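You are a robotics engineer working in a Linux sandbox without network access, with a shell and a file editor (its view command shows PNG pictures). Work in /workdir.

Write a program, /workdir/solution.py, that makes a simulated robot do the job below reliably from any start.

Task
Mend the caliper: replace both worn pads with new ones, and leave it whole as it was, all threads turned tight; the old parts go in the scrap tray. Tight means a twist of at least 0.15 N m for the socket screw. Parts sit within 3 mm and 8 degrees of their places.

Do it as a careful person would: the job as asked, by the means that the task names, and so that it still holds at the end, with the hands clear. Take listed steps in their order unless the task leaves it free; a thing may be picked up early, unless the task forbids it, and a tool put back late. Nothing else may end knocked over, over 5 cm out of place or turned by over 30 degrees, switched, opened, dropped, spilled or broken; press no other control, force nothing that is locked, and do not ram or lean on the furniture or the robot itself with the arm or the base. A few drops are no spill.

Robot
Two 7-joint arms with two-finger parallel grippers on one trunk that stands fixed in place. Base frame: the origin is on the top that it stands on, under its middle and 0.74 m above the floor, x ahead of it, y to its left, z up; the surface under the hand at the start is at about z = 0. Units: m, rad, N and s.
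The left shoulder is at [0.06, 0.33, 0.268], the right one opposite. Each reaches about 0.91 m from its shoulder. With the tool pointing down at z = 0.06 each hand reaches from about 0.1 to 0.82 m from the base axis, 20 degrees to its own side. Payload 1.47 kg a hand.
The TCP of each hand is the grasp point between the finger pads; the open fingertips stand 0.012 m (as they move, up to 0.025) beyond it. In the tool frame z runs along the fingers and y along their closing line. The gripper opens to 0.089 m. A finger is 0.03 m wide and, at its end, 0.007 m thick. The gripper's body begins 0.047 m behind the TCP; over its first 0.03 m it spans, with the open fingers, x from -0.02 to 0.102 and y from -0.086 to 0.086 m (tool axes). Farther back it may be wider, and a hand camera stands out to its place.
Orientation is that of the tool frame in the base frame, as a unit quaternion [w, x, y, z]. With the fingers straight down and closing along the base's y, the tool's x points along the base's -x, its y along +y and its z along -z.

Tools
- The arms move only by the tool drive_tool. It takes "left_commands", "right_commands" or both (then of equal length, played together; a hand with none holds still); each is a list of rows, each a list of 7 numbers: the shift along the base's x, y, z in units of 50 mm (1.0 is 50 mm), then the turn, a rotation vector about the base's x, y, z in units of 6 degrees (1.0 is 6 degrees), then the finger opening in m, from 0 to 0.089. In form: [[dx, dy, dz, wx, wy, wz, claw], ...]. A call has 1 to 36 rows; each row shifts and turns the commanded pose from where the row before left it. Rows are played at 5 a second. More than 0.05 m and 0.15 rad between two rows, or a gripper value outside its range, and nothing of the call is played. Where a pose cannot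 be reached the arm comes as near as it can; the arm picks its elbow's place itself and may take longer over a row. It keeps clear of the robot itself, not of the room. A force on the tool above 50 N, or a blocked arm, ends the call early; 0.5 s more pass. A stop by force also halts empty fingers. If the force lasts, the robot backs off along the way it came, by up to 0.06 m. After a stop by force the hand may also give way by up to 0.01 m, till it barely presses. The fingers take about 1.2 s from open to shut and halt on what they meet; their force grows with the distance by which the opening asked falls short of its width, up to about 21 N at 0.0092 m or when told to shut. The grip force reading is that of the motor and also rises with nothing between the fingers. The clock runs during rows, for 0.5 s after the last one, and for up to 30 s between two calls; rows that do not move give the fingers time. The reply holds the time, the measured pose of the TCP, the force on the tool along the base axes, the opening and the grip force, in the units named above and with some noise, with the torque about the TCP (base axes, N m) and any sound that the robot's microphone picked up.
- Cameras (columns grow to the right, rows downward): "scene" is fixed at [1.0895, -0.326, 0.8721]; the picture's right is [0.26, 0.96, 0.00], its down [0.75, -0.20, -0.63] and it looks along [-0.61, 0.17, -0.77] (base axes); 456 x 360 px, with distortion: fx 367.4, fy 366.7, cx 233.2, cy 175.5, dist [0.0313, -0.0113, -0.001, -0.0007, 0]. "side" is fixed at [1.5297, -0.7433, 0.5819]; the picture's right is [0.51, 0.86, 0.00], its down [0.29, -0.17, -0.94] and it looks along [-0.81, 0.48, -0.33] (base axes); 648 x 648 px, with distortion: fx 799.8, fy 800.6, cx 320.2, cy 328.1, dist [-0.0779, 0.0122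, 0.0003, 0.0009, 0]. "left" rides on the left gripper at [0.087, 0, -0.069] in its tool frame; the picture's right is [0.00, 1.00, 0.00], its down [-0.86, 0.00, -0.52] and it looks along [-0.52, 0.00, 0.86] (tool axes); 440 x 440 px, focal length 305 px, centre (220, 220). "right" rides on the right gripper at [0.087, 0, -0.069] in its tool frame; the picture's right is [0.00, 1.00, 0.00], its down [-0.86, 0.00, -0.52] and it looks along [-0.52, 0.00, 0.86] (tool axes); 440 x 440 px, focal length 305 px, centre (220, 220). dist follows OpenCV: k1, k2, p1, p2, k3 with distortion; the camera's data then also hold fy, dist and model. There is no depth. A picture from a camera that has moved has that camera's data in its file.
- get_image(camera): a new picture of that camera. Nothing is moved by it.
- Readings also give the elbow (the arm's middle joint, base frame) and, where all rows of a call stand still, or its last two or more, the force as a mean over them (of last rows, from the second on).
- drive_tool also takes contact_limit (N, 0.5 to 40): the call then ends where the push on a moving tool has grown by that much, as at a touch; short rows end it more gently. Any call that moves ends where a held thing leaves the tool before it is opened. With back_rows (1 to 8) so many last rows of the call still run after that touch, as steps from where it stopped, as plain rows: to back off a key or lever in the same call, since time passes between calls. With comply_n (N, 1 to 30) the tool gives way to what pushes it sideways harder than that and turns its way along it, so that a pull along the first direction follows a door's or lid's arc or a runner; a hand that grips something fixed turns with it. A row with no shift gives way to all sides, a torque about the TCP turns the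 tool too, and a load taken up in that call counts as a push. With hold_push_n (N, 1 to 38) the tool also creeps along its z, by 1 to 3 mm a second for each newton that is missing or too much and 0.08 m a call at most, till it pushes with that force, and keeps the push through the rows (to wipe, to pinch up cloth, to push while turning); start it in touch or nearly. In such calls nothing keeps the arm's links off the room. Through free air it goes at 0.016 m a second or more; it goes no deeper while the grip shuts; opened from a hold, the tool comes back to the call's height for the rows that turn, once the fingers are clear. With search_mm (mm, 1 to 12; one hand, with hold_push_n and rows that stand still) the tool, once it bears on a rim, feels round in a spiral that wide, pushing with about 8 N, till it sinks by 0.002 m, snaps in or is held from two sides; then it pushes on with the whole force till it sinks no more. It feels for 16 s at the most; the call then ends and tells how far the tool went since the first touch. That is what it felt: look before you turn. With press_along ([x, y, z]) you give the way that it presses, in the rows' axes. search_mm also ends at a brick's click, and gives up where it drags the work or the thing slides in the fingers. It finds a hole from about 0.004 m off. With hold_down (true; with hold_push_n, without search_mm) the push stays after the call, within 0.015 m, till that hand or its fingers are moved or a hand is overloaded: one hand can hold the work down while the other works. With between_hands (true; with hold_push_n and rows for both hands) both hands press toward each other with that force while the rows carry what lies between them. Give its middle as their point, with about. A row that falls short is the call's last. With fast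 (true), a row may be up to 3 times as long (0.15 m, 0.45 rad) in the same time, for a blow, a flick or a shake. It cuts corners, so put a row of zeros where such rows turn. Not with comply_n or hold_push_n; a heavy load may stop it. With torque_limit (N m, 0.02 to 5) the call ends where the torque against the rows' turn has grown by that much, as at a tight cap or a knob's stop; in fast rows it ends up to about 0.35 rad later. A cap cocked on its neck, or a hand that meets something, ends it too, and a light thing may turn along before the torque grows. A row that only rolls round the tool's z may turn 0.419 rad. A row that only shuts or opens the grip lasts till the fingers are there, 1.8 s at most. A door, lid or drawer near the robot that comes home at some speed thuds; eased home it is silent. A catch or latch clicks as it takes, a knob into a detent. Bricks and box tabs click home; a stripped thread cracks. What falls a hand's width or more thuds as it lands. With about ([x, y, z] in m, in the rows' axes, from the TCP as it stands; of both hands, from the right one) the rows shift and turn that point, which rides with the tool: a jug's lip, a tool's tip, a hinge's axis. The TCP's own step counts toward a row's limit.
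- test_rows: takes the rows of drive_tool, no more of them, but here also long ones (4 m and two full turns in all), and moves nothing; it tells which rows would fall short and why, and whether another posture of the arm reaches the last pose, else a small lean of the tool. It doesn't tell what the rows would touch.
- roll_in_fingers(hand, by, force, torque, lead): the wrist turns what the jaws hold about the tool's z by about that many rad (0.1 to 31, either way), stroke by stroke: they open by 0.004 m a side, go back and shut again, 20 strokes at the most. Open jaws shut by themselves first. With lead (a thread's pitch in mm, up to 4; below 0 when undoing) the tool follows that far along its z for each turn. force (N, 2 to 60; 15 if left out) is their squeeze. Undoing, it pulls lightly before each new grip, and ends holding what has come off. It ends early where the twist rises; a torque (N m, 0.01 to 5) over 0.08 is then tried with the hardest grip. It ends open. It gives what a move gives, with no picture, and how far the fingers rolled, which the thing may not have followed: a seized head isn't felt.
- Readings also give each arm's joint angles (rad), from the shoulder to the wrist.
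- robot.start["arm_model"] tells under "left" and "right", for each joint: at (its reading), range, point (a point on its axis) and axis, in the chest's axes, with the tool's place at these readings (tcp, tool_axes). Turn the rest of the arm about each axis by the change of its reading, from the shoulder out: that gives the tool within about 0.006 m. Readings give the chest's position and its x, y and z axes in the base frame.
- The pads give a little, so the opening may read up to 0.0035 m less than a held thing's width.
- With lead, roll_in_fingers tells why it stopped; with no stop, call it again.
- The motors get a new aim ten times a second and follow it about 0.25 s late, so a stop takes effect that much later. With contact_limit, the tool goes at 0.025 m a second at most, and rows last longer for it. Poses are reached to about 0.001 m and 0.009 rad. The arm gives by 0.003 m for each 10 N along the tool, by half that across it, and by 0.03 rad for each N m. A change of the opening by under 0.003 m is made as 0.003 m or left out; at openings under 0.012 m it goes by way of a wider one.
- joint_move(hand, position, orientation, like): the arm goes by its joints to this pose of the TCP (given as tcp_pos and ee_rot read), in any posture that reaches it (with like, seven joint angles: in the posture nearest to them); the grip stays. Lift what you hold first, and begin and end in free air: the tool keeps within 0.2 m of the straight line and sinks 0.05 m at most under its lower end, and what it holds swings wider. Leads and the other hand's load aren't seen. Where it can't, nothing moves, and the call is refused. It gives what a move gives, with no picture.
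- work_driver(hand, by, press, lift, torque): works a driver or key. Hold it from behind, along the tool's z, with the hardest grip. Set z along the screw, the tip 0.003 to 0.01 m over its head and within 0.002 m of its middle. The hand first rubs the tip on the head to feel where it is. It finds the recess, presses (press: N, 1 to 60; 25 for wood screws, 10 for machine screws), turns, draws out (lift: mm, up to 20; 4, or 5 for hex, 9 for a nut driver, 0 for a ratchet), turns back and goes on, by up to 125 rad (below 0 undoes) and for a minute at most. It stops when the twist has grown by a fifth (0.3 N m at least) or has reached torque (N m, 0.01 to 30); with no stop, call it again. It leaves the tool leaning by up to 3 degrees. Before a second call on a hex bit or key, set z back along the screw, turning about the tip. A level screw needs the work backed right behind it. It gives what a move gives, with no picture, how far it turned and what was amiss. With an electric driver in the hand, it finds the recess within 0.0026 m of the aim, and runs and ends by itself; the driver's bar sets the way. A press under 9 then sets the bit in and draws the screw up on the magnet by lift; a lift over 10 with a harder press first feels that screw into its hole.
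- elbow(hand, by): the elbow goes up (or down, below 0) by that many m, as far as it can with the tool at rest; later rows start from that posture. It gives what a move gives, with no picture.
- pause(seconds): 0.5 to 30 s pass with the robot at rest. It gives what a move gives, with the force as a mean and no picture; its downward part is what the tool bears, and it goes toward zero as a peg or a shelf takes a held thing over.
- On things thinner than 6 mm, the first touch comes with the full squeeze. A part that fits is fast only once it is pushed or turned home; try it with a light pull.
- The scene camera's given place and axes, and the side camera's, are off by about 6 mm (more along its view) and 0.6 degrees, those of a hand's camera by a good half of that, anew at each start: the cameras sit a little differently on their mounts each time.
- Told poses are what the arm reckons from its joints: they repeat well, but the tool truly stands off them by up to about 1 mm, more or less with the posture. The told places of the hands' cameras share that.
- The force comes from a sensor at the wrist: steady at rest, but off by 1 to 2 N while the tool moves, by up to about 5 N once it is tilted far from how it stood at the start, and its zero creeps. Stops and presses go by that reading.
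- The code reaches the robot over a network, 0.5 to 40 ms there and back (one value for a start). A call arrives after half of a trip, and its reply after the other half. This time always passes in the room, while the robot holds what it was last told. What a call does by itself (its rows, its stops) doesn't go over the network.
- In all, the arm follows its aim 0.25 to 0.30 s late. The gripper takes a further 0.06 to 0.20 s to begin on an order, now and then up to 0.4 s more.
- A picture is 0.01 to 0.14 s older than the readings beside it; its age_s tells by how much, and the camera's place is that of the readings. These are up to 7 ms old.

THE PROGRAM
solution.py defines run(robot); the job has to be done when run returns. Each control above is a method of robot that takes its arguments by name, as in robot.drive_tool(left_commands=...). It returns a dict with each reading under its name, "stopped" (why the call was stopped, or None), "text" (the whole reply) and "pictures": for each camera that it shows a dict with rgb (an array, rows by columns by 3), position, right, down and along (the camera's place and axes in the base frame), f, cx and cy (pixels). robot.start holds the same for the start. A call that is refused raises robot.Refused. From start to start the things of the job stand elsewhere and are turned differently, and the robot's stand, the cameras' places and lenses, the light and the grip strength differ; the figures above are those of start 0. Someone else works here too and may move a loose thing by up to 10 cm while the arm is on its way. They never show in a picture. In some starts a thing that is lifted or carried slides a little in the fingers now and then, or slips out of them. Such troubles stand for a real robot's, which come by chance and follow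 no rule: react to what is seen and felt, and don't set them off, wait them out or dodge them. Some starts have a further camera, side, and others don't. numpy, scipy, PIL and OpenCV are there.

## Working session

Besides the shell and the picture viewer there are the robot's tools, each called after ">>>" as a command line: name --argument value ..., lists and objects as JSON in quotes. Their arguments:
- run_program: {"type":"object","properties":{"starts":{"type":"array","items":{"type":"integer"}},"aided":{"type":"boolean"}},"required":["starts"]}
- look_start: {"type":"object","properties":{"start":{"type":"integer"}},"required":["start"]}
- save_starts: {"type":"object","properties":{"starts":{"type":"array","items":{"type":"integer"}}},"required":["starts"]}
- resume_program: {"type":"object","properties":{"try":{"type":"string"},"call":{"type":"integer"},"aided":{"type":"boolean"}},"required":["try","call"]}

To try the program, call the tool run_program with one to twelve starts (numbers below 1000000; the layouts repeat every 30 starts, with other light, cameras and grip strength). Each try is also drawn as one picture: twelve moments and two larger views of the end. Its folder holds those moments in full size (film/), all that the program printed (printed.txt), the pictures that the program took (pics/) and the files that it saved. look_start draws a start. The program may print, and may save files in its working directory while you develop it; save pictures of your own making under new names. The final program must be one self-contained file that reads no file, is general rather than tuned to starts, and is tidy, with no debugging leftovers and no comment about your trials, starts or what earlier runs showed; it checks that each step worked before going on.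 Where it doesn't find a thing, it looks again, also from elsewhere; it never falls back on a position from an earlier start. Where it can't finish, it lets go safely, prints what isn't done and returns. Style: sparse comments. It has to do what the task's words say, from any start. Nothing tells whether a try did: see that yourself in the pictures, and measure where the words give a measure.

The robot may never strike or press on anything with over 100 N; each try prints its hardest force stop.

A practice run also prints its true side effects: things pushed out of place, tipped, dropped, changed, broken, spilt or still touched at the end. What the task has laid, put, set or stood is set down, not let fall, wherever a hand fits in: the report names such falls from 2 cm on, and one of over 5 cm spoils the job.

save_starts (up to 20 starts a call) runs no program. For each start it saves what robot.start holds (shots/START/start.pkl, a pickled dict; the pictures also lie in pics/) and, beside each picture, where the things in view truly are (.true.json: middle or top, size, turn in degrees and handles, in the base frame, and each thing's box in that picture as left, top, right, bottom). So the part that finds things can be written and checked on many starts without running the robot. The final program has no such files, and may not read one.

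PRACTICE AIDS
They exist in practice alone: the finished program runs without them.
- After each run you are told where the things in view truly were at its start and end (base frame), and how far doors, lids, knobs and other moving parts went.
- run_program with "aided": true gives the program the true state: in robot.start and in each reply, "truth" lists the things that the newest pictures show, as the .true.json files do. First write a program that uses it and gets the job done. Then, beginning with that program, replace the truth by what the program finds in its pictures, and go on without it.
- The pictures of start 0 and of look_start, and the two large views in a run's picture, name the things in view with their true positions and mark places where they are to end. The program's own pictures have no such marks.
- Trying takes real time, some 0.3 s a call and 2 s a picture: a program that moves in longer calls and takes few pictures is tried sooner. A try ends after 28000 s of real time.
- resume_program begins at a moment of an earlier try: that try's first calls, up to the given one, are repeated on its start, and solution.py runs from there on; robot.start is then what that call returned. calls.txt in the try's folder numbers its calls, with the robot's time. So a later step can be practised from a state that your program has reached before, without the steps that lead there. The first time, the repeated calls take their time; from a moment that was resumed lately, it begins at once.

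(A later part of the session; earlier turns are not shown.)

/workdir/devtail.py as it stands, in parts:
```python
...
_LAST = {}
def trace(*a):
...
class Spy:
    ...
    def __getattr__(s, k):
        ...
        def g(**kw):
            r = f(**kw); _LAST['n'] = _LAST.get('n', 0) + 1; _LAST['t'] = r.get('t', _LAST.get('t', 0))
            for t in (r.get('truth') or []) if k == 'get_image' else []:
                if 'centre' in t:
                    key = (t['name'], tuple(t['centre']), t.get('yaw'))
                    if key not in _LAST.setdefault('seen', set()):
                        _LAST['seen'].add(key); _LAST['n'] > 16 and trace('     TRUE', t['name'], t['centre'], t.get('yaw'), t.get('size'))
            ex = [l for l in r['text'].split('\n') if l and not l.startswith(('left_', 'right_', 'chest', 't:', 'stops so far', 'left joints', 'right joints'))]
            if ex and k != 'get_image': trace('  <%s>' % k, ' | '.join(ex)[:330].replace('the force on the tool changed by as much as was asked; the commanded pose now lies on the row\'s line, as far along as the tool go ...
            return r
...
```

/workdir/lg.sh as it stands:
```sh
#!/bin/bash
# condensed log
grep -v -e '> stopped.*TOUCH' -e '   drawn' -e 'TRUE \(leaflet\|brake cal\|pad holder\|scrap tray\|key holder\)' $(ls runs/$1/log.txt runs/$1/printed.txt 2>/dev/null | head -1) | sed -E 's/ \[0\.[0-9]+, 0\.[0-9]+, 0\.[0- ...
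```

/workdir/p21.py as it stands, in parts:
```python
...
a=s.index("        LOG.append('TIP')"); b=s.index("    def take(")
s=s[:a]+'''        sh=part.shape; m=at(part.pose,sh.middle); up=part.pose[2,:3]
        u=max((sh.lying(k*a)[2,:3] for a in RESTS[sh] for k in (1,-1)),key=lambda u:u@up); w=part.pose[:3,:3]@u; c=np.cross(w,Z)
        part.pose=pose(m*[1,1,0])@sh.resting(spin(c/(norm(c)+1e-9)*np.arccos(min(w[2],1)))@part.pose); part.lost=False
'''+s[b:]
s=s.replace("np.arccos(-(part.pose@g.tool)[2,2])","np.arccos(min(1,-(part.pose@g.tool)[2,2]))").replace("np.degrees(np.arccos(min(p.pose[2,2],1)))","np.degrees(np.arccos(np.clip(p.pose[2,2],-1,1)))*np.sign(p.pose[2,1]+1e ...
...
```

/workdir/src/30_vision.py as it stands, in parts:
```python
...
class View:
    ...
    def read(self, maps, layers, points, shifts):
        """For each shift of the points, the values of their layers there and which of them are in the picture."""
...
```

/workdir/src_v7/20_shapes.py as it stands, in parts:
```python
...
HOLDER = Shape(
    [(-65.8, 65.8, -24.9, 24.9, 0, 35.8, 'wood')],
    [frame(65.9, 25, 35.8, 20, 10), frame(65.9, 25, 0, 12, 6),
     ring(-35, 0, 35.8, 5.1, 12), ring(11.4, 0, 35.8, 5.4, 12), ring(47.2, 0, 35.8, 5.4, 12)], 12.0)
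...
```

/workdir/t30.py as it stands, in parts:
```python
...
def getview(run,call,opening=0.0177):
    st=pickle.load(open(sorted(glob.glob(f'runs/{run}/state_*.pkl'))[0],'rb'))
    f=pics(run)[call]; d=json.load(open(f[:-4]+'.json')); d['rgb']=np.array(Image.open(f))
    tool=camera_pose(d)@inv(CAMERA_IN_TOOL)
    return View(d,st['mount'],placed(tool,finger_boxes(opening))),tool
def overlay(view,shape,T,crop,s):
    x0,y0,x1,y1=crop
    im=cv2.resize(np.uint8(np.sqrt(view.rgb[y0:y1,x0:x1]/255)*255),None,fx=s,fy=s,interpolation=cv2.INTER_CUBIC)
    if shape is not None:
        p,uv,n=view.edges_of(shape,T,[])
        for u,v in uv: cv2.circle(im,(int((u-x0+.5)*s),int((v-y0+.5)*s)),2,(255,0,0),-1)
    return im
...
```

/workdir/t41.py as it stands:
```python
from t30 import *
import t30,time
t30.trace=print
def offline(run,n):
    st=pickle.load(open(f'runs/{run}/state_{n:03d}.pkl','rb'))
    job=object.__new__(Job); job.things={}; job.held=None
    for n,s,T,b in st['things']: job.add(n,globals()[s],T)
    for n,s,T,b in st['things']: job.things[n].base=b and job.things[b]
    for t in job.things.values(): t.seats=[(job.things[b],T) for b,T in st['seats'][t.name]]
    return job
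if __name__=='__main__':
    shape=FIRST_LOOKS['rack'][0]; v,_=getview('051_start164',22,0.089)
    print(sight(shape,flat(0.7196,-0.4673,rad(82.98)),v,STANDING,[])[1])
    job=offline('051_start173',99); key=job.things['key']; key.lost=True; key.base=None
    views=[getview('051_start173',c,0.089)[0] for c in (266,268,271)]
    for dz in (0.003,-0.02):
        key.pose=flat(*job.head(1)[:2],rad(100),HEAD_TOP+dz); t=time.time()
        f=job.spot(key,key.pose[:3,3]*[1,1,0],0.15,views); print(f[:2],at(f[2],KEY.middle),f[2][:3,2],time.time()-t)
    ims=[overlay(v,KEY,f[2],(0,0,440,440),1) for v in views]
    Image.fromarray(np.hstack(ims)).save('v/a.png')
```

```bash
cd /workdir && ./lg.sh 052_start164 170 | grep -v -e 'TRUE \(new\|worn\|pad spring\|retain\)' -e holder -e 'inspect' -e BINDS| head -120
```

```text
[51 0s] take key 0.018 [-0.34 0. -0.94] [ 0.5799 -0.5046 0.0061]
[54 101s] TRUE socket screw [0.758, -0.2, 0.114] 90.0
[54 101s] TRUE socket screw [0.642, -0.2, 0.114] 90.0
[54 101s] TRUE hex key [0.582, -0.506, 0.054] -166.0
[57 103s] settle [-0.1926 -0.9674 -0.2941]
[58 104s] settle [0.1074 1.0326 0.6059]
[59 105s] settle [-0.1926 -0.6674 -0.1941]
[60 106s] settle [ 0.9074 0.2326 -0.0941]
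[63 110s] gripped 0.018 [-0.4 -0.3 -0. -3.2 0.1 0.6] [ 0.95 -0.39 0.16]
[68 117s] TRUE hex key [0.631, -0.162, 0.198] 130.0
[68 117s] gauge key 0.6724 [-3.5 0.3 -0.1 -2.2 38.2 -3.1] 0.018
[68 117s] SLID
[68 117s] locate caliper 0.867 [-0.8 -0.2 0.2 0.1 0.4 -0.7]
[68 117s] --- -1 1 [132.5 252.5] [ 0.6981 -0.2005 0.0002]
[69 120s] hopped [-0.2253 0.0685 5.6573] [ 1.1 -0.3 -0.4]
[70 122s] felt 0.0012 [ 0.27 -0.24 3.32] [0.6826 0.2323]
[71 124s] hopped [-0.0313 -0.4363 10.6184] [ 0.8 -0.6 -0.5]
[72 126s] felt 0.0004 [ 0.56 -0.31 2.29] [-0.0125 -0.0525]
[73 126s] TRUE hex key [0.752, -0.201, 0.176] 130.0
[73 126s] THINK key [ 0.7506 -0.2008 0.176 ] tip [ 0.7507 -0.2007 0.1285] head [ 0.7562 -0.2007 0.1281]
[73 126s] caliper here 0.9167 [ 0. 0.2 0.3 -0.5 0.3 -1.9]
[78 136s] TRUE hex key [0.707, -0.299, 0.198] -107.0
[78 136s] gauge key 0.7679 [-0.5 -0.2 0.6 3.3 9.1 4.9] 0.018
[78 136s] locate caliper 0.8409 [1.2 0.6 0.9 1.6 0.2 1.3]
[78 136s] --- -1 -1 [132.5 252.5] [ 0.6994 -0.1999 0.0011]
[79 138s] hopped [-0.7461 0.5331 5.1809] [ 0.8 -0.4 0. ]
[79 138s] settle [ 0.7461 -0.5331 -0.1809]
[81 142s] felt -0.0006 [ 0.15 -0.1 3.04] [0.6899 0.4177]
[82 143s] hopped [-0.0563 0.0713 11.5216] [ 0.7 -0.2 -0.4]
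[83 145s] felt 0.0003 [1. 0.06 1.67] [-0.2179 0.481 ]
[84 145s] TRUE hex key [0.752, -0.199, 0.176] -107.0
[84 145s] THINK key [ 0.7516 -0.1998 0.1769] tip [ 0.7517 -0.1997 0.1294] head [ 0.7575 -0.2002 0.129 ]
[84 145s] caliper here 0.8966 [ 0.1 0.3 -0.2 0.4 -0.4 1.8]
[89 156s] TRUE hex key [0.629, -0.103, 0.196] 75.0
[89 156s] gauge wide 0 0.4737 0.7069 [ -1.5 -5.5 -1.6 -63.5 20.7 5.1]
[89 156s] gauge key 0.7069 [-5.7 -0. -1.6 2.8 66.7 4.8] 0.018
[89 156s] SLID
[89 156s] locate caliper 0.8794 [-0.9 0.3 -0.7 0.1 1.1 0.7]
[91 162s] TRUE hex key [0.579, -0.506, 0.101] -166.0
[91 162s] gauge key 0.8846 [-1. 0. 0.4 2. 11.5 0.8] 0.018
[91 162s] SLID
[92 162s] settle [0.7707 0.434 1.7111]
[94 168s] lowered key 0.0008 T [ 0.9 -0.5 0.2] [ 0.3 0.4 0.8 -1.2 -0. 0.9]
[95 168s] TRUE hex key [0.58, -0.506, 0.054] -166.0
[97 171s] take key 0.018 [-0.34 0. -0.94] [ 0.5801 -0.5055 0.0071]
[99 175s] TRUE hex key [0.582, -0.505, 0.054] -166.0
[104 181s] gripped 0.018 [ 0.3 0.7 0.2 -2.6 -3.6 3.2] [ 1.12 -0.28 0.16]
[109 190s] TRUE hex key [0.569, -0.199, 0.198] 73.0
[109 190s] gauge wide -4 0.6102 0.8548 [ 0.6 2.8 0.2 52.1 -17.3 -1. ]
[109 190s] gauge key 0.8548 [ 2.8 0.3 0.2 -1.1 -54.9 -1.2] 0.018
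[109 190s] SLID
[109 190s] locate caliper 0.8889 [-0.2 -0.3 -0. -0.1 0.5 -2.1]
[109 190s] --- 1 1 [ 72.5 312.5] [ 0.6982 -0.2 0.0003]
[110 193s] hopped [0.1731 0.3193 5.3622] [ 0.6 -0.5 -0.9]
[111 195s] felt 0.001 [ 0.27 -0.34 2.62] [0.0181 0.4252]
[112 197s] hopped [ 0.1725 -0.3818 11.5401] [ 0.7 -0.4 -0.9]
[113 199s] felt 0.0003 [ 0.61 -0.84 1.95] [0.6756 0.0722]
[114 199s] TRUE hex key [0.648, -0.2, 0.176] 72.0
[114 199s] THINK key [ 0.6465 -0.1999 0.1763] tip [ 0.6467 -0.1999 0.1288] head [ 0.6405 -0.2 0.1285]
[114 199s] caliper here 0.9091 [ 0.2 0.3 -0.5 -0.2 0.8 1.6]
[119 210s] TRUE hex key [0.569, -0.202, 0.198] -60.0
[119 210s] gauge key 0.8361 [ 0.3 -0.1 0.4 3.3 0.8 1.7] 0.018
[119 210s] locate caliper 0.8779 [ 1. 0.1 0.1 0.6 0.5 -1.7]
[119 210s] --- 1 -1 [ 72.5 312.5] [ 0.6992 -0.1999 0.0004]
[120 213s] hopped [ 0.0711 -1.7137 5.1115] [ 0.2 -0.3 -0.2]
[120 213s] settle [-0.0711 1.7137 -0.1115]
[122 216s] felt 0.0002 [-0.42 -0.48 2.8 ] [ 0.1711 -0.0137]
[123 218s] hopped [ 0.372 -0.26 12.3245] [ 0.4 -0.4 0. ]
[124 220s] felt 0.0005 [ 0. -0.35 1.58] [0.472 0.74 ]
[125 220s] TRUE hex key [0.648, -0.2, 0.176] -60.0
[125 220s] THINK key [ 0.6476 -0.1991 0.1766] tip [ 0.6476 -0.1992 0.1291] head [ 0.6416 -0.1999 0.1286]
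[125 220s] caliper here 0.8947 [0.4 0.4 0.2 0.2 0.1 1.3]
[129 227s] TRUE hex key [0.578, -0.504, 0.103] -167.0
[129 227s] gauge key 0.8852 [ 0.4 0. 1.3 2.1 -0.4 0.2] 0.018
[129 227s] SLID
[130 228s] settle [-0.3159 -0.7106 -0.7966]
[131 229s] settle [0.8424 0.4874 0.7043]
[132 230s] settle [-0.5159 -0.5106 -0.0966]
[133 231s] settle [ 0.7424 0.3874 -0.0957]
[135 237s] lowered key 0.0004 T [ 1.2 -0.3 0.4] [0.5 0. 0.4 1.2 5.5 0. ]
[136 237s] TRUE hex key [0.579, -0.505, 0.054] -167.0
[138 240s] take key 0.018 [-0.34 0. -0.94] [ 0.5782 -0.5057 0.0072]
[140 244s] TRUE hex key [0.58, -0.505, 0.054] -167.0
[143 246s] settle [ 0.8677 -0.1091 -0.1706]
[144 247s] settle [-0.8323 -0.2091 -0.0706]
[147 252s] gripped 0.018 [-0.1 -0.4 -0. 4.3 -4.3 0.3] [ 1.08 -0.51 0.32]
[152 259s] TRUE hex key [0.631, -0.16, 0.197] 130.0
[152 259s] gauge key 0.7797 [ 0. 0.3 -0.2 -1.8 -4.4 -3.7] 0.018
[152 259s] locate caliper 0.8927 [-1.1 -0.3 -0.1 -0.9 0.4 2.6]
[152 259s] --- -1 1 [130. 250.] [ 0.6981 -0.2002 0.0003]
[153 262s] hopped [ 0.0971 -0.4675 5.3714] [ 1.4 -0.9 -0.7]
[154 264s] felt 0.0013 [ 0.61 -0.75 3.45] [1.0603 0.056 ]
[155 265s] hopped [ 0.2967 -0.1901 10.7873] [ 1. -0.5 -0.3]
[156 268s] felt 0.0006 [ 0.85 -0.66 2.25] [0.5622 0.2323]
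[157 268s] TRUE hex key [0.752, -0.2, 0.176] 130.0
[157 268s] THINK key [ 0.7514 -0.2001 0.1762] tip [ 0.7516 -0.2003 0.1287] head [ 0.7565 -0.2006 0.1281]
[157 268s] caliper here 0.9298 [-0.1 0.5 0.2 -0.6 -0. -1. ]
[162 276s] TRUE hex key [0.609, -0.199, 0.197] -110.0
[162 276s] gauge key 0.7966 [-1.5 -0.1 -0.2 -0.4 18.3 -1.9] 0.018
[162 276s] SLID
[162 276s] locate caliper 0.8981 [ 1. 0. 0.2 -0.1 0.2 -0.9]
[162 276s] --- -1 -1 [130. 250.] [ 0.6991 -0.2002 0.0005]
[163 279s] hopped [-0.2224 1.2861 5.3072] [ 0.7 -0.2 -0.1]
[163 279s] settle [ 0.2224 -1.2861 -0.3072]
[165 282s] felt 0.0007 [ 0.07 -0.54 3.8 ] [-0.0224 0.4861]
[166 284s] hopped [ 0.1796 -0.4129 12.3909] [ 0.6 -0.3 0.1]
[167 286s] felt 0.0007 [ 0.84 -0.21 0.8 ] [-0.1741 0.0782]
[168 286s] TRUE hex key [0.752, -0.201, 0.176] -110.0
[168 286s] THINK key [ 0.7518 -0.2008 0.1765] tip [ 0.7519 -0.2005 0.129 ] head [ 0.7576 -0.2006 0.1283]
[168 286s] caliper here 0.8811 [-0.2 0.5 -0.1 0.6 -0.5 2.8]
[173 296s] TRUE hex key [0.57, -0.202, 0.199] 73.0
[173 296s] gauge key 0.7966 [-0.2 0.2 0.6 -1.7 3.4 -1.8] 0.018
[173 296s] locate caliper 0.9014 [-1.1 0.2 -0. -0.2 0.2 0. ]
[173 296s] --- 1 1 [ 42.5 342.5] [ 0.6981 -0.1999 0.0005]
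[174 299s] hopped [-0.4443 -2.0365 5.3278] [ 1. -0.6 -1. ]
[174 299s] settle [ 0.4443 2.0365 -0.3278]
[176 302s] felt -0.0002 [ 0.71 -0.62 2.57] [ 0.6138 -0.1756]
[177 304s] hopped [ 0.4091 -0.1474 10.7999] [ 1.1 -0.5 -0.6]
[178 306s] felt 0.0004 [ 0.51 -0.68 1.8 ] [ 0.8091 -0.2474]
[179 306s] TRUE hex key [0.647, -0.2, 0.176] 73.0
```

```bash
cd /workdir && awk '/===== 13/,/===== 14/' runs/051_start170/log.txt | grep -e felt -e stroke -e poised -e 'gauge key' -e tighten| cut -c1-130 | tail -48; echo; awk '/===== 13/,/===== 14/' runs/051_start179/log.txt | grep -v -e drawn -e settle -e BINDS -e 'TRUE \(new\|worn\|pad\|retain\|brake\|leaf\|scrap\)' | cut -c1-150 | awk -F'[][ ]' '$2>=1005 && $2<=1075' | head -60
```

```text
[409 714s] stroke [ 0.4542 -0.2103  5.6182] [0.  0.1 5.2] [0.16 0.05 0.01] [ 0.567 -2.44 ] None
[411 718s]   poised [ 0.4977 -0.4573 -1.0001] [ 0.1 -0.4  0.4] [ 0.07 -0.02  0.  ]
[412 722s] stroke [ 0.5813 -0.207   4.6171] [0.9 0.1 4.2] [ 0.08 -0.11  0.  ] [ 0.567 -2.443] None
[417 736s] gauge key 0.8214 [-0.7 -0.1 -1.4 -0.3 10.5 -1.2] 0.0181
[419 740s] felt 0.0009 [-0.12 -0.02  2.63]
[421 744s] felt 0.0043 [ 0.38 -0.44  0.57]
[424 747s]   poised [-0.0711  0.506  -0.5119] [ 0.7 -0.3  0.3] [0.05 0.07 0.  ]
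[425 751s] stroke [0.0752 0.0221 1.7315] [-0.3  0.3  5.4] [0.15 0.12 0.02] [ 0.625 -2.424] None
[427 756s]   poised [ 0.1289  0.6044 -0.4004] [ 0.6 -0.5  0.5] [0.08 0.05 0.01]
[428 760s] stroke [-0.1927  0.009   0.631 ] [-0.7  0.3  4.7] [0.08 0.1  0.02] [ 0.606 -2.433] None
[430 764s]   poised [ 0.2289 -0.094  -0.3   ] [ 0.2 -0.6  0.4] [0.1 0.  0. ]
[431 772s] stroke [ 0.5725 -0.3333  0.0332] [ 0.6 -0.1  1.6] [ 0.05 -0.03  0.  ] [ 0.475 -1.723] stopped in row 36 (left hand): th
[432 774s] tighten 0.22 0.0
[433 775s] tighten 0.32 0.0
[434 776s] tighten 0.41 0.0
[439 784s] gauge key 0.7976 [ 0.2  0.1 -0.1 -0.5  5.7  1.5] 0.0181
[441 789s] felt 0.0004 [-0.21 -0.01  2.32]
[443 792s] felt 0.0028 [ 0.4  -0.34  0.4 ]
[445 797s]   poised [-0.2078  0.1341  1.1882] [ 0.3 -0.2  0.5] [0.04 0.03 0.01]
[446 800s] stroke [ 0.5992  0.3599 -0.1658] [ 1.1 -0.5  0.1] [ 0.05 -0.09  0.01] [ 0.227 -0.072] stopped in row 12 (left hand): th
[447 801s] tighten 0.01 -0.0002
[448 803s] tighten 0.01 -0.0003
[449 804s] tighten 0.51 -0.0003
[455 816s] gauge key 0.7738 [0.1 0.2 0.1 1.5 4.5 2.1] 0.0181
[457 821s] felt -0.0 [-0.23 -0.16  2.49]
[459 825s] felt 0.0028 [ 0.44 -0.27  0.43]
[462 830s]   poised [-0.0883 -0.2438  0.1871] [ 0.4 -0.3  1.4] [-0.04  0.06  0.  ]
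[463 833s] stroke [ 1.1291 -0.3661  7.6224] [ 0.3 -0.2  0.2] [0.08 0.02 0.  ] [ 0.283 -0.377] stopped in row 12 (left hand): the t
[467 842s] gauge key 0.7766 [ 0.1 -0.1 -4.7 -0.4 -6.6  2.1] 0.0181
[469 847s] felt 0.0013 [-0.22 -0.06  2.68]
[471 851s] felt 0.0025 [ 0.52 -0.28  0.35]
[476 856s]   poised [ 0.1777 -0.1667  0.1882] [ 0.6 -0.4  0.2] [0.07 0.08 0.  ]
[477 860s] stroke [1.1474 0.4481 4.9318] [1.3 0.5 4.5] [0.28 0.03 0.01] [ 0.635 -2.419] None
[479 864s]   poised [-0.1753  0.0315 -0.7086] [ 0.6 -0.4  0.3] [0.07 0.07 0.  ]
[480 868s] stroke [-0.5583  1.6031 -0.0642] [-0.5  1.   0.9] [0.07 0.1  0.23] [0.009 1.47 ] stopped in row 13 (left hand): the tor
[481 869s] tighten 0.82 -0.0002
[490 884s] gauge key 0.8111 [ 0.7  0.   0.  -4.2  0.7 -1. ] 0.0181
[492 888s] felt -0.0002 [-0.15 -0.06  2.84]
[494 892s] felt 0.0009 [ 0.62 -0.44  0.18]
[496 897s]   poised [-0.3807  0.0914  1.6879] [ 0.4 -0.3  0.5] [0.04 0.05 0.  ]
[497 900s] stroke [0.3602 0.0879 0.0255] [ 0.6 -0.7  2. ] [-0.06  0.04  0.19] [0.016 1.461] stopped in row 13 (left hand): the tor
[498 901s] tighten 0.92 -0.0001
[505 914s] gauge key 0.8421 [ 0.8  0.1 -4.8  0.1 -9.3 -0.5] 0.0181
[508 919s] gauge key 0.8431 [-0.5  0.6  0.1  0.6  2.8 -1.1] 0.0181
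[526 944s] gauge key 0.7821 [ 0.5  0.5  0.8  3.9 -3.9  0.3] 0.0176
[528 949s] felt -0.0014 [-0.21 -0.06  2.87]
[530 953s] felt 0.0005 [ 0.42 -0.24  1.28]
[531 955s] ===== 14 tighten screw 2

[1005 1845s]   <drive_tool> hardest press of base, trunk or arm so far: 36 N
[1006 1846s]   <drive_tool> hardest press of base, trunk or arm so far: 36 N
[1007 1847s]   <drive_tool> hardest press of base, trunk or arm so far: 36 N
[1008 1849s]   <drive_tool> hardest press of base, trunk or arm so far: 36 N | stopped in row 6 (right hand): TOUCH
[1008 1849s] lowered key 0.0323 stopped in row 6 (right hand): TOUCHuc [-0.1  0.7  1.4] [-0.6  0.9 32.3  4.4  1.5  4.7]
[1009 1850s]   <drive_tool> hardest press of base, trunk or arm so far: 36 N
[1010 1851s]   <drive_tool> hardest press of base, trunk or arm so far: 36 N
[1011 1851s] gauge key 0.7031 [ 0.2 -0.  -0.3 -2.2 -3.5 -2.4] 0.0179
[1011 1851s] locate holder 0.8873 [-0.   0.  -0.  -0.4  0.1  0. ]
[1012 1852s]   <drive_tool> hardest press of base, trunk or arm so far: 36 N
[1013 1852s]   <drive_tool> hardest press of base, trunk or arm so far: 36 N
[1014 1854s]   <drive_tool> hardest press of base, trunk or arm so far: 36 N
[1015 1854s]   <drive_tool> hardest press of base, trunk or arm so far: 36 N
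[1016 1856s]   <drive_tool> hardest press of base, trunk or arm so far: 36 N
[1017 1857s]   <drive_tool> hardest press of base, trunk or arm so far: 36 N | stopped in row 7 (right hand): TOUCH
[1017 1857s] lowered key 0.0327 stopped in row 7 (right hand): TOUCHuc [0.2 0.6 1.3] [-0.3 -0.3 32.7 -1.7  4.8 -5.6]
[1018 1858s]   <drive_tool> hardest press of base, trunk or arm so far: 36 N
[1019 1859s]   <drive_tool> hardest press of base, trunk or arm so far: 36 N
[1020 1859s] gauge key 0.7344 [ 0.4 -0.  -0.5 -0.5 -3.6 -2.6] 0.0179
[1020 1859s] locate holder 0.8592 [-0.2 -0.1 -0.  -0.3  0.  -0.7]
[1021 1860s]   <drive_tool> hardest press of base, trunk or arm so far: 36 N
[1022 1861s]   <drive_tool> hardest press of base, trunk or arm so far: 36 N
[1023 1863s]   <drive_tool> hardest press of base, trunk or arm so far: 36 N | stopped in row 7 (right hand): TOUCH
[1023 1863s] lowered key 0.0323 stopped in row 7 (right hand): TOUCHuc [0.  0.6 1.3] [ 0.6 -0.8 32.3  0.4 -4.3  4.1]
[1024 1864s]   <drive_tool> hardest press of base, trunk or arm so far: 36 N
[1025 1865s]   <drive_tool> hardest press of base, trunk or arm so far: 36 N
[1026 1865s]      TRUE hex key [0.478, -0.533, 0.099] 26.0 [0.07, 0.018, 0.095]
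[1026 1865s] gauge key 0.7097 [ 0.5  0.1 -0.5 -1.5 -3.6 -2.4] 0.0179
[1026 1865s] locate holder 0.8592 [ 0.  -0.2 -0.  -0.3  0.3 -2.5]
[1027 1866s]   <drive_tool> hardest press of base, trunk or arm so far: 36 N
[1028 1866s]   <drive_tool> hardest press of base, trunk or arm so far: 36 N
[1029 1868s]   <drive_tool> hardest press of base, trunk or arm so far: 36 N
[1030 1868s]   <drive_tool> hardest press of base, trunk or arm so far: 36 N
[1031 1870s]   <drive_tool> hardest press of base, trunk or arm so far: 36 N
[1032 1871s]   <drive_tool> hardest press of base, trunk or arm so far: 36 N | stopped in row 6 (right hand): TOUCH
[1032 1871s] lowered key 0.0326 stopped in row 6 (right hand): TOUCHuc [0.  0.6 1.4] [ 0.7 -0.2 32.6 -1.2  4.5 -2.4]
[1033 1872s]   <drive_tool> hardest press of base, trunk or arm so far: 36 N
[1034 1873s]   <drive_tool> hardest press of base, trunk or arm so far: 36 N
[1035 1873s] gauge key 0.7167 [ 0.7  0.2 -0.1 -3.6 -4.7 -1.5] 0.0179
[1035 1873s] locate holder 0.8592 [-0.  -0.2  0.  -0.2  0.2 -1.4]
[1036 1874s]   <drive_tool> hardest press of base, trunk or arm so far: 36 N
[1037 1875s]   <drive_tool> hardest press of base, trunk or arm so far: 36 N
[1038 1876s]   <drive_tool> hardest press of base, trunk or arm so far: 36 N
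[1039 1877s]   <drive_tool> hardest press of base, trunk or arm so far: 36 N
[1040 1878s]   <drive_tool> hardest press of base, trunk or arm so far: 36 N
[1041 1880s]   <drive_tool> hardest press of base, trunk or arm so far: 36 N | stopped in row 7 (right hand): TOUCH
[1041 1880s] lowered key 0.0321 stopped in row 7 (right hand): TOUCHuc [0.2 0.8 1.3] [ 0.2 -0.9 32.1  1.5 -4.1 -2.5]
[1042 1881s]   <drive_tool> hardest press of base, trunk or arm so far: 36 N
[1043 1882s]   <drive_tool> hardest press of base, trunk or arm so far: 36 N
[1044 1882s]      TRUE hex key [0.477, -0.532, 0.098] 27.0 [0.07, 0.018, 0.095]
[1044 1882s] gauge key 0.746 [ 0.4 -0.  -0.2 -1.  -2.9 -1.6] 0.0179
[1044 1882s] locate holder 0.8592 [ 0.1  0.   0.  -0.2  0.1  2. ]
[1045 1882s]   <drive_tool> hardest press of base, trunk or arm so far: 36 N
[1046 1884s]   <drive_tool> hardest press of base, trunk or arm so far: 36 N
[1047 1885s]   <drive_tool> hardest press of base, trunk or arm so far: 36 N | stopped in row 7 (right hand): TOUCH
[1047 1885s] lowered key 0.0323 stopped in row 7 (right hand): TOUCHuc [0.2 0.8 1.5] [ 0.6 -0.9 32.3 -1.   3.7  5.5]
[1048 1886s]   <drive_tool> hardest press of base, trunk or arm so far: 36 N
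[1048 1886s] set_down the key does not go into its place
[1049 1888s]   <drive_tool> hardest press of base, trunk or arm so far: 36 N
[1050 1897s]   <drive_tool> hardest press of base, trunk or arm so far: 36 N
```

```bash
cd /workdir && grep -l 'hardest press' runs/04[2-9]*/log.txt runs/05*/log.txt | while read f; do echo $f $(grep 'hardest press' $f | sed -E 's/^(\[[0-9]+).*so far: ([0-9]+) N.*/\1 \2/' | awk '!s[$2]++' | tr '\n' ' '); done; sed -i "s/'stops so far',/'stops so far', 'hardest press',/" devtail.py; python3 - <<'E'
s=open('/workdir/devtail.py').read()
s=s.replace("            if ex and k != 'get_image'","""            hp = [l for l in r['text'].split('\\n') if l.startswith('hardest press')]
            if hp and hp != _LAST.get('hp'): _LAST['hp'] = hp; trace('TROUBLE', 'ARM PRESS', hp[0])
            if ex and k != 'get_image'""")
open('/workdir/devtail.py','w').write(s)
E
N=$(grep -n -m1 'hardest press' runs/051_start179/log.txt | cut -d: -f1); sed -n "$((N-14)),$((N+6))p" runs/051_start179/log.txt | cut -c1-200; echo; grep -v -e 'hardest press' runs/051_start179/log.txt | grep -e 'holder' -e 'take key' -e 'lowered key' -e TROUBLE -e hunt | awk -F'[][ ]' '$2>=400 && $2<=1000' | cut -c1-120
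```

```text
runs/051_start179/log.txt [616 36
[600 1205s] ===== 6 scrap worn pad 1
[600 1205s] take worn pad 1 0.03 [ 0.  0. -1.] [0.6667 0.1508 0.0097]
[603 1208s]      TRUE pad spring [0.559, -0.099, 0.009] 90.0 [0.08, 0.013, 0.018]
[603 1208s] locate caliper 0.9438 [-0.3 -0.1  0.2  0.   0.2  0.7]
[603 1208s] inspect worn pad 1 0.8081 [  0.8  -0.2   0.2  -2.2 -11.5  -0.4]
[604 1209s]   settle [ 0.8806  0.0055 -0.1227]
[605 1210s]   settle [-1.1194 -0.2945 -0.0227]
[608 1215s] gripped 0.03 [ 0.2 -0.3  0.1  3.8 -0.6  1.5] [0.18 0.35 0.84]
[613 1224s]      TRUE worn pad [0.67, 0.125, 0.087] -174.0 [0.104, 0.01, 0.068]
[613 1224s] gauge wide -4 0.6701 0.8041 [ -0.2  -1.6  -1.8 -46.5  -1.    0.8]
[613 1224s] gauge worn pad 1 0.8041 [  1.6  -0.3  -1.8  -3.6 -46.3   0.9] 0.03
[613 1224s] SLID
[613 1224s] locate tray 0.8837 [ 0.4 -0.6 -0.3 -0.7  0.   2.2]
[614 1225s]   settle [ 1.161  -0.555   0.2445]
[616 1231s]   <drive_tool> the right forearm leant on something, up to 36 N | hardest press of base, trunk or arm so far: 36 N
[616 1231s] lowered worn pad 1 -0.0009 None [ 0.1  0.4 -1.9] [ 2.5 -2.7 -0.9 -0.9 -4.6 -2.6]
[617 1232s]   <drive_tool> the right forearm leant on something, up to 35 N | hardest press of base, trunk or arm so far: 36 N
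[618 1234s]   <drive_tool> the right forearm leant on something, up to 33 N | hardest press of base, trunk or arm so far: 36 N
[619 1236s]   <joint_move> hardest press of base, trunk or arm so far: 36 N
[620 1236s]      TRUE worn pad [0.675, 0.118, 0.009] -175.0 [0.104, 0.01, 0.068]
[620 1236s]      TRUE leaflet [0.424, -0.191, 0.133] 86.0 [0.42, 0.193, 0.265]

[401 817s] lowered key -0.0006 stopped in row 23 (right hand): TOUCHu [-0.4  0.2  1.1] [ 0.2 -0.1 -0.6 -2.2  4.1 -2.7]
[402 817s] locate holder 0.7753 [-0.3 -0.   0.  -0.3  0.5  1.5]
[404 820s] take key 0.018 [-0.34  0.   -0.94] [ 0.4692 -0.5392  0.0062]
[406 825s] locate holder 0.7033 [-0.1 -0.4  0.2  5.  -2.4 -0.6]
[408 826s] locate holder 0.768 [ 0.2  0.3  0.3  2.   1.1 -2.7]
[414 839s] TROUBLE the key has slipped out of the fingers
[439 878s] hunt key 1.3564 0.6317 None [ 0.5558 -0.3288  0.008 ] [[0.47, 0.88, -0.0], [-0.06, 0.03, 1.0], [0.88, -0.47, 
[439 878s] take key 0.07 [-0.   -0.83 -0.56] [ 0.4687 -0.5392  0.007 ]
[454 905s] locate holder 0.8295 [ 0.8 -0.2 -0.2  0.7 -0.  -1.7]
[460 915s] lowered key -0.0012 stopped in row 23 (right hand): TOUCHu [-0.3  0.5  1. ] [-0.6  0.1 -1.2 -0.8  4.  -0.4]
[461 915s]      TRUE key holder [0.471, -0.505, 0.018] 87.0 [0.132, 0.05, 0.036]
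[461 915s] locate holder 0.7979 [-0.   0.7 -0.3  1.2  0.  -4. ]
[463 918s] take key 0.018 [-0.34  0.   -0.94] [ 0.4687 -0.5393  0.0056]
[466 926s] locate holder 0.8271 [-1.3  1.4 -0.1 -5.6 -1.9 -0.9]
[468 927s] locate holder 0.8265 [-0.1 -0.2  0.3 -1.7 -0.6 -1.7]
[475 940s]      TRUE key holder [0.471, -0.504, 0.018] 87.0 [0.132, 0.05, 0.036]
[534 1102s] locate holder 0.8222 [-0.3 -0.2 -0.1 -0.9  0.1  0.5]
[540 1112s] lowered key -0.0002 stopped in row 23 (right hand): TOUCHu [0.  0.6 1.6] [ -0.4  -0.7  -0.2   1.7   1.3 -11.
[541 1112s]      TRUE key holder [0.471, -0.504, 0.018] 86.0 [0.132, 0.05, 0.036]
[541 1112s] locate holder 0.7841 [-0.3 -0.2 -0.2 -1.   0.7 -4.5]
[671 1316s]      TRUE pad holder [0.681, -0.534, 0.013] 53.0 [0.132, 0.096, 0.026]
[734 1407s] take key 0.018 [-0.34  0.   -0.94] [ 0.4671 -0.5384  0.0068]
[737 1414s] locate holder 0.8571 [-0.1  0.3 -0.1  0.6 -2.  -2.5]
[739 1415s] locate holder 0.8571 [ 0.  -0.   0.3 -0.3 -1.7  0.2]
[746 1426s]      TRUE key holder [0.47, -0.504, 0.018] 86.0 [0.132, 0.05, 0.036]
[878 1712s] locate holder 0.8085 [-0.2  0.1 -0.2 -0.8  0.7 -1.7]
[884 1722s] lowered key -0.0005 stopped in row 23 (right hand): TOUCHu [0.3 0.4 0.9] [ 0.2 -0.7 -0.5  5.2 -9.7 -5.4]
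[885 1722s] locate holder 0.8182 [-0.5 -0.3 -0.  -0.5  1.6 -2.6]
[887 1725s] take key 0.018 [-0.34  0.   -0.94] [ 0.4668 -0.5382  0.0064]
[889 1730s] locate holder 0.8134 [ 0.1  0.5 -0.1 -1.2 -0.  -1. ]
[891 1731s] locate holder 0.8214 [-0.1  0.2  0.3 -0.5  0.8 -1.1]
[901 1747s] locate holder 0.8611 [-0.3 -0.4 -0.2 -0.5  0.5 -2.2]
[907 1754s] lowered key 0.0318 stopped in row 6 (right hand): TOUCHuc [0.2 0.7 1. ] [ 0.8 -0.7 31.8 -2.   1.2 -3.7]
[910 1756s] locate holder 0.831 [ 0.   0.  -0.1 -0.4 -0.1 -0.7]
[913 1760s] lowered key 0.0317 stopped in row 8 (right hand): TOUCHuc [0.  0.6 1.2] [ 0.3 -0.1 31.7  2.  -4.9  4.2]
[916 1761s] locate holder 0.875 [ 0.3  0.3 -0.2 -0.4  0.9  0.4]
[922 1768s] lowered key 0.0319 stopped in row 7 (right hand): TOUCHuc [0.  0.6 1.3] [-0.1 -0.3 31.9 -0.6  4.6  5.4]
[925 1770s] locate holder 0.8451 [ 0.2  0.1 -0.1 -0.4  0.7  0.6]
[929 1775s] lowered key 0.0319 stopped in row 7 (right hand): TOUCHuc [0.  0.9 1.3] [ 0.5 -0.2 31.9 -0.3 -0.2 -5.9]
[932 1776s] locate holder 0.8451 [-0.4 -0.1 -0.1 -0.4  0.4  0.4]
[938 1783s] lowered key 0.032 stopped in row 7 (right hand): TOUCHuc [-0.1  0.5  1.3] [-0.7 -0.3 32.   1.2  1.8  2.3]
[941 1785s] locate holder 0.8732 [ 0.3 -0.1 -0.1 -0.4  0.7 -0.2]
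[947 1792s] lowered key 0.0321 stopped in row 7 (right hand): TOUCHuc [0.1 0.4 1.1] [ 0.8 -0.8 32.1 -2.4  0.  -4.7]
[950 1794s] locate holder 0.8696 [-0.2 -0.1 -0.1 -0.3  0.6  3. ]
[952 1796s] lowered key 0.0323 stopped in row 7 (right hand): TOUCHuc [-0.1  0.4  1.3] [ 0.2  0.2 32.3  0.  -2.5  1.2]
[955 1798s] locate holder 0.8551 [-0.1  0.3 -0.1 -0.3  0.5 -5.1]
[961 1805s] lowered key 0.0324 stopped in row 7 (right hand): TOUCHuc [-0.1  0.5  1.1] [ 0.2 -1.3 32.4  2.  -0.1 -1.5]
[964 1807s] locate holder 0.8732 [ 0.  -0.2 -0.1 -0.4  0.3  2.5]
[967 1810s] lowered key 0.0321 stopped in row 7 (right hand): TOUCHuc [-0.2  0.4  1.2] [-0.1 -0.5 32.1  1.2  0.8  6.4]
[970 1812s] locate holder 0.8169 [ 0.   0.1 -0.  -0.3  0.4 -0.1]
[973 1816s] lowered key 0.0323 stopped in row 7 (right hand): TOUCHuc [-0.2  0.6  1.4] [-0.1 -0.4 32.3  1.7  0.9 -2. ]
[977 1819s] locate holder 0.8551 [ 0.4  0.1 -0.1 -0.3  0.4  0.8]
[979 1822s] lowered key 0.0323 stopped in row 6 (right hand): TOUCHuc [-0.3  0.5  1.3] [ 0.1 -1.  32.3 -4.2 -1.  -2.5]
[982 1824s] locate holder 0.8551 [-0.  -0.2 -0.1 -0.4  0.6  1.8]
[985 1828s] lowered key 0.0324 stopped in row 6 (right hand): TOUCHuc [0.  0.7 1.2] [ 0.3 -0.4 32.4  4.   2.4  2.3]
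[988 1829s] locate holder 0.7971 [-0.   0.1 -0.1 -0.4  0.4  1.3]
[990 1832s] lowered key 0.0324 stopped in row 5 (right hand): TOUCHuc [0.3 0.8 1.1] [ 1.3 -0.3 32.4 -3.  -3.8 -5.7]
[993 1834s] locate holder 0.8429 [ 0.1 -0.2  0.  -0.2  0.1 -1.4]
[999 1840s] lowered key 0.0324 stopped in row 7 (right hand): TOUCHuc [-0.1  0.5  1.1] [-0.  -0.  32.4 -3.4 -2.5  4.3]
```

```bash
cd /workdir && grep -v -e 'hardest press of base, trunk or arm so far: 36 N$' runs/051_start179/log.txt | awk -F'[][ ]' '$2>=887 && $2<=907' | cut -c1-160; grep -A8 -e '^LEAFLET' -e '^HOLDER' src/20_shapes.py | cut -c1-160; grep -e '] leaflet' runs/051_start179/log.txt; cat > t43.py <<'E'
from t41 import *
job=offline('051_start179',734); h=job.things['holder']
ims=[]
for c in (891,901,910):
    try: v,tool=getview('051_start179',c)
    except KeyError: continue
    ims.append(overlay(v,HOLDER,h.pose,(60,60,380,400),2))
Image.fromarray(np.hstack(ims)).save('v/a.png')
E
python3 t43.py
```

```text
[887 1725s] take key 0.018 [-0.34  0.   -0.94] [ 0.4668 -0.5382  0.0064]
[889 1730s] locate holder 0.8134 [ 0.1  0.5 -0.1 -1.2 -0.  -1. ]
[889 1730s] inspect key 0.76 [-0.   0.  -0.1  0.2  0.1  1.9]
[891 1731s] locate holder 0.8214 [-0.1  0.2  0.3 -0.5  0.8 -1.1]
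[891 1731s] inspect key 0.8261 [-0.   0.9  0.2 10.2  1.4 -2.1]
[893 1735s] gripped 0.0179 [0.8 0.2 0.1 0.8 5.4 1. ] [0.23 0.52 0.47]
[898 1742s]      TRUE hex key [0.631, -0.162, 0.179] -50.0 [0.07, 0.018, 0.095]
[898 1742s] gauge wide 0 0.2759 0.5692 [ -1.2   2.  -11.1  10.9   8.2 -10.6]
[898 1742s] gauge wide -4 0.5692 0.6066 [ -5.7   8.  -12.9  62.7  44.8  -7. ]
[898 1742s] gauge wide -8 0.6066 0.7213 [-11.   13.9 -10.4 166.9 134.7  -6. ]
[898 1742s] gauge key 0.7213 [  17.7   -0.5  -10.4   -4.5 -214.4   -6.1] 0.0179
[898 1742s] SLID
[898 1742s] locate caliper 0.9013 [-0.3  0.   0.4  0.3  0.2  0.8]
[901 1747s]      TRUE hex key [0.475, -0.534, 0.098] 26.0 [0.07, 0.018, 0.095]
[901 1747s] gauge key 0.7031 [ 0.2 -0.2 -1.3  0.2 -5.9 -6.1] 0.0179
[901 1747s] SLID
[901 1747s] locate holder 0.8611 [-0.3 -0.4 -0.2 -0.5  0.5 -2.2]
[902 1748s]   settle [ 2.2501  1.2682 -0.0129]
[903 1749s]   settle [-0.9399  0.1795 -0.111 ]
[904 1750s]   settle [ 0.4501 -0.6318 -0.0129]
[905 1751s]   settle [-0.1499  0.4682 -0.8129]
[907 1754s]   <drive_tool> hardest press of base, trunk or arm so far: 36 N | stopped in row 6 (right hand): TOUCH
[907 1754s] lowered key 0.0318 stopped in row 6 (right hand): TOUCHuc [0.2 0.7 1. ] [ 0.8 -0.7 31.8 -2.   1.2 -3.7]
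HOLDER = Shape(
    [(-65.8, 65.8, -24.9, 24.9, 0, 35.8, 'wood')],
    [frame(65.9, 25, 35.8, 20, 10), frame(65.9, 25, 0, 12, 6),
     ring(-35, 0, 35.8, 5.1, 12), ring(11.4, 0, 35.8, 5.4, 12), ring(47.2, 0, 35.8, 5.4, 12)], 12.0)
RACK = Shape(
    twinned('xy', (-66, 66, 34.7, 48, 0, 25.8, 'wood'), (-66, 66, -14.7, 14.7, 0, 25.8, 'wood'),
            (54.3, 66, 14.7, 34.7, 0, 25.8, 'wood'), (-66, 66, -48, 48, 0, 5.8)),
    [frame(66.1, 48.1, 25.8, 20, 16), frame(66.1, 48.1, 0, 12, 10),
     mirrored('y', frame(54.3, 10, 25.8, 14, 5) + [0, 24.7, 0, 0, 0, 0, 0])], 12.0)
--
LEAFLET = Shape([(-210, 210, -92, 96, 0, 2), (-3, 3, -20, 80, 0, 120)],
                [line((-210, -92, 0), (210, -92, 0), 2)]).joined(
    BOARD, pose((0, -0.096, 0.003), turn(X * -0.524)))

BAR_SEAT = pose((0, 0, 0.109))
SCREWS_IN_BAR = [pose((0, s * 0.058, 0.011)) for s in (-1, 1)]
SCREW_SEATS = [raised(BAR_SEAT @ T, 0.0075) for T in SCREWS_IN_BAR]
LOOSE_HEADS = [box(*b) for b in twinned('y', (-8, 8, 50, 66, 11, 30))]
SPRING_SEATS = [pose((0, s * 0.0241, 0.09)) for s in (-1, 1)]
[8 12s] leaflet 1 0.7328 [ 0.4173 -0.197 ] 87.0
[22 30s] leaflet [ 0.4173 -0.197   0.    ] 87.0
```

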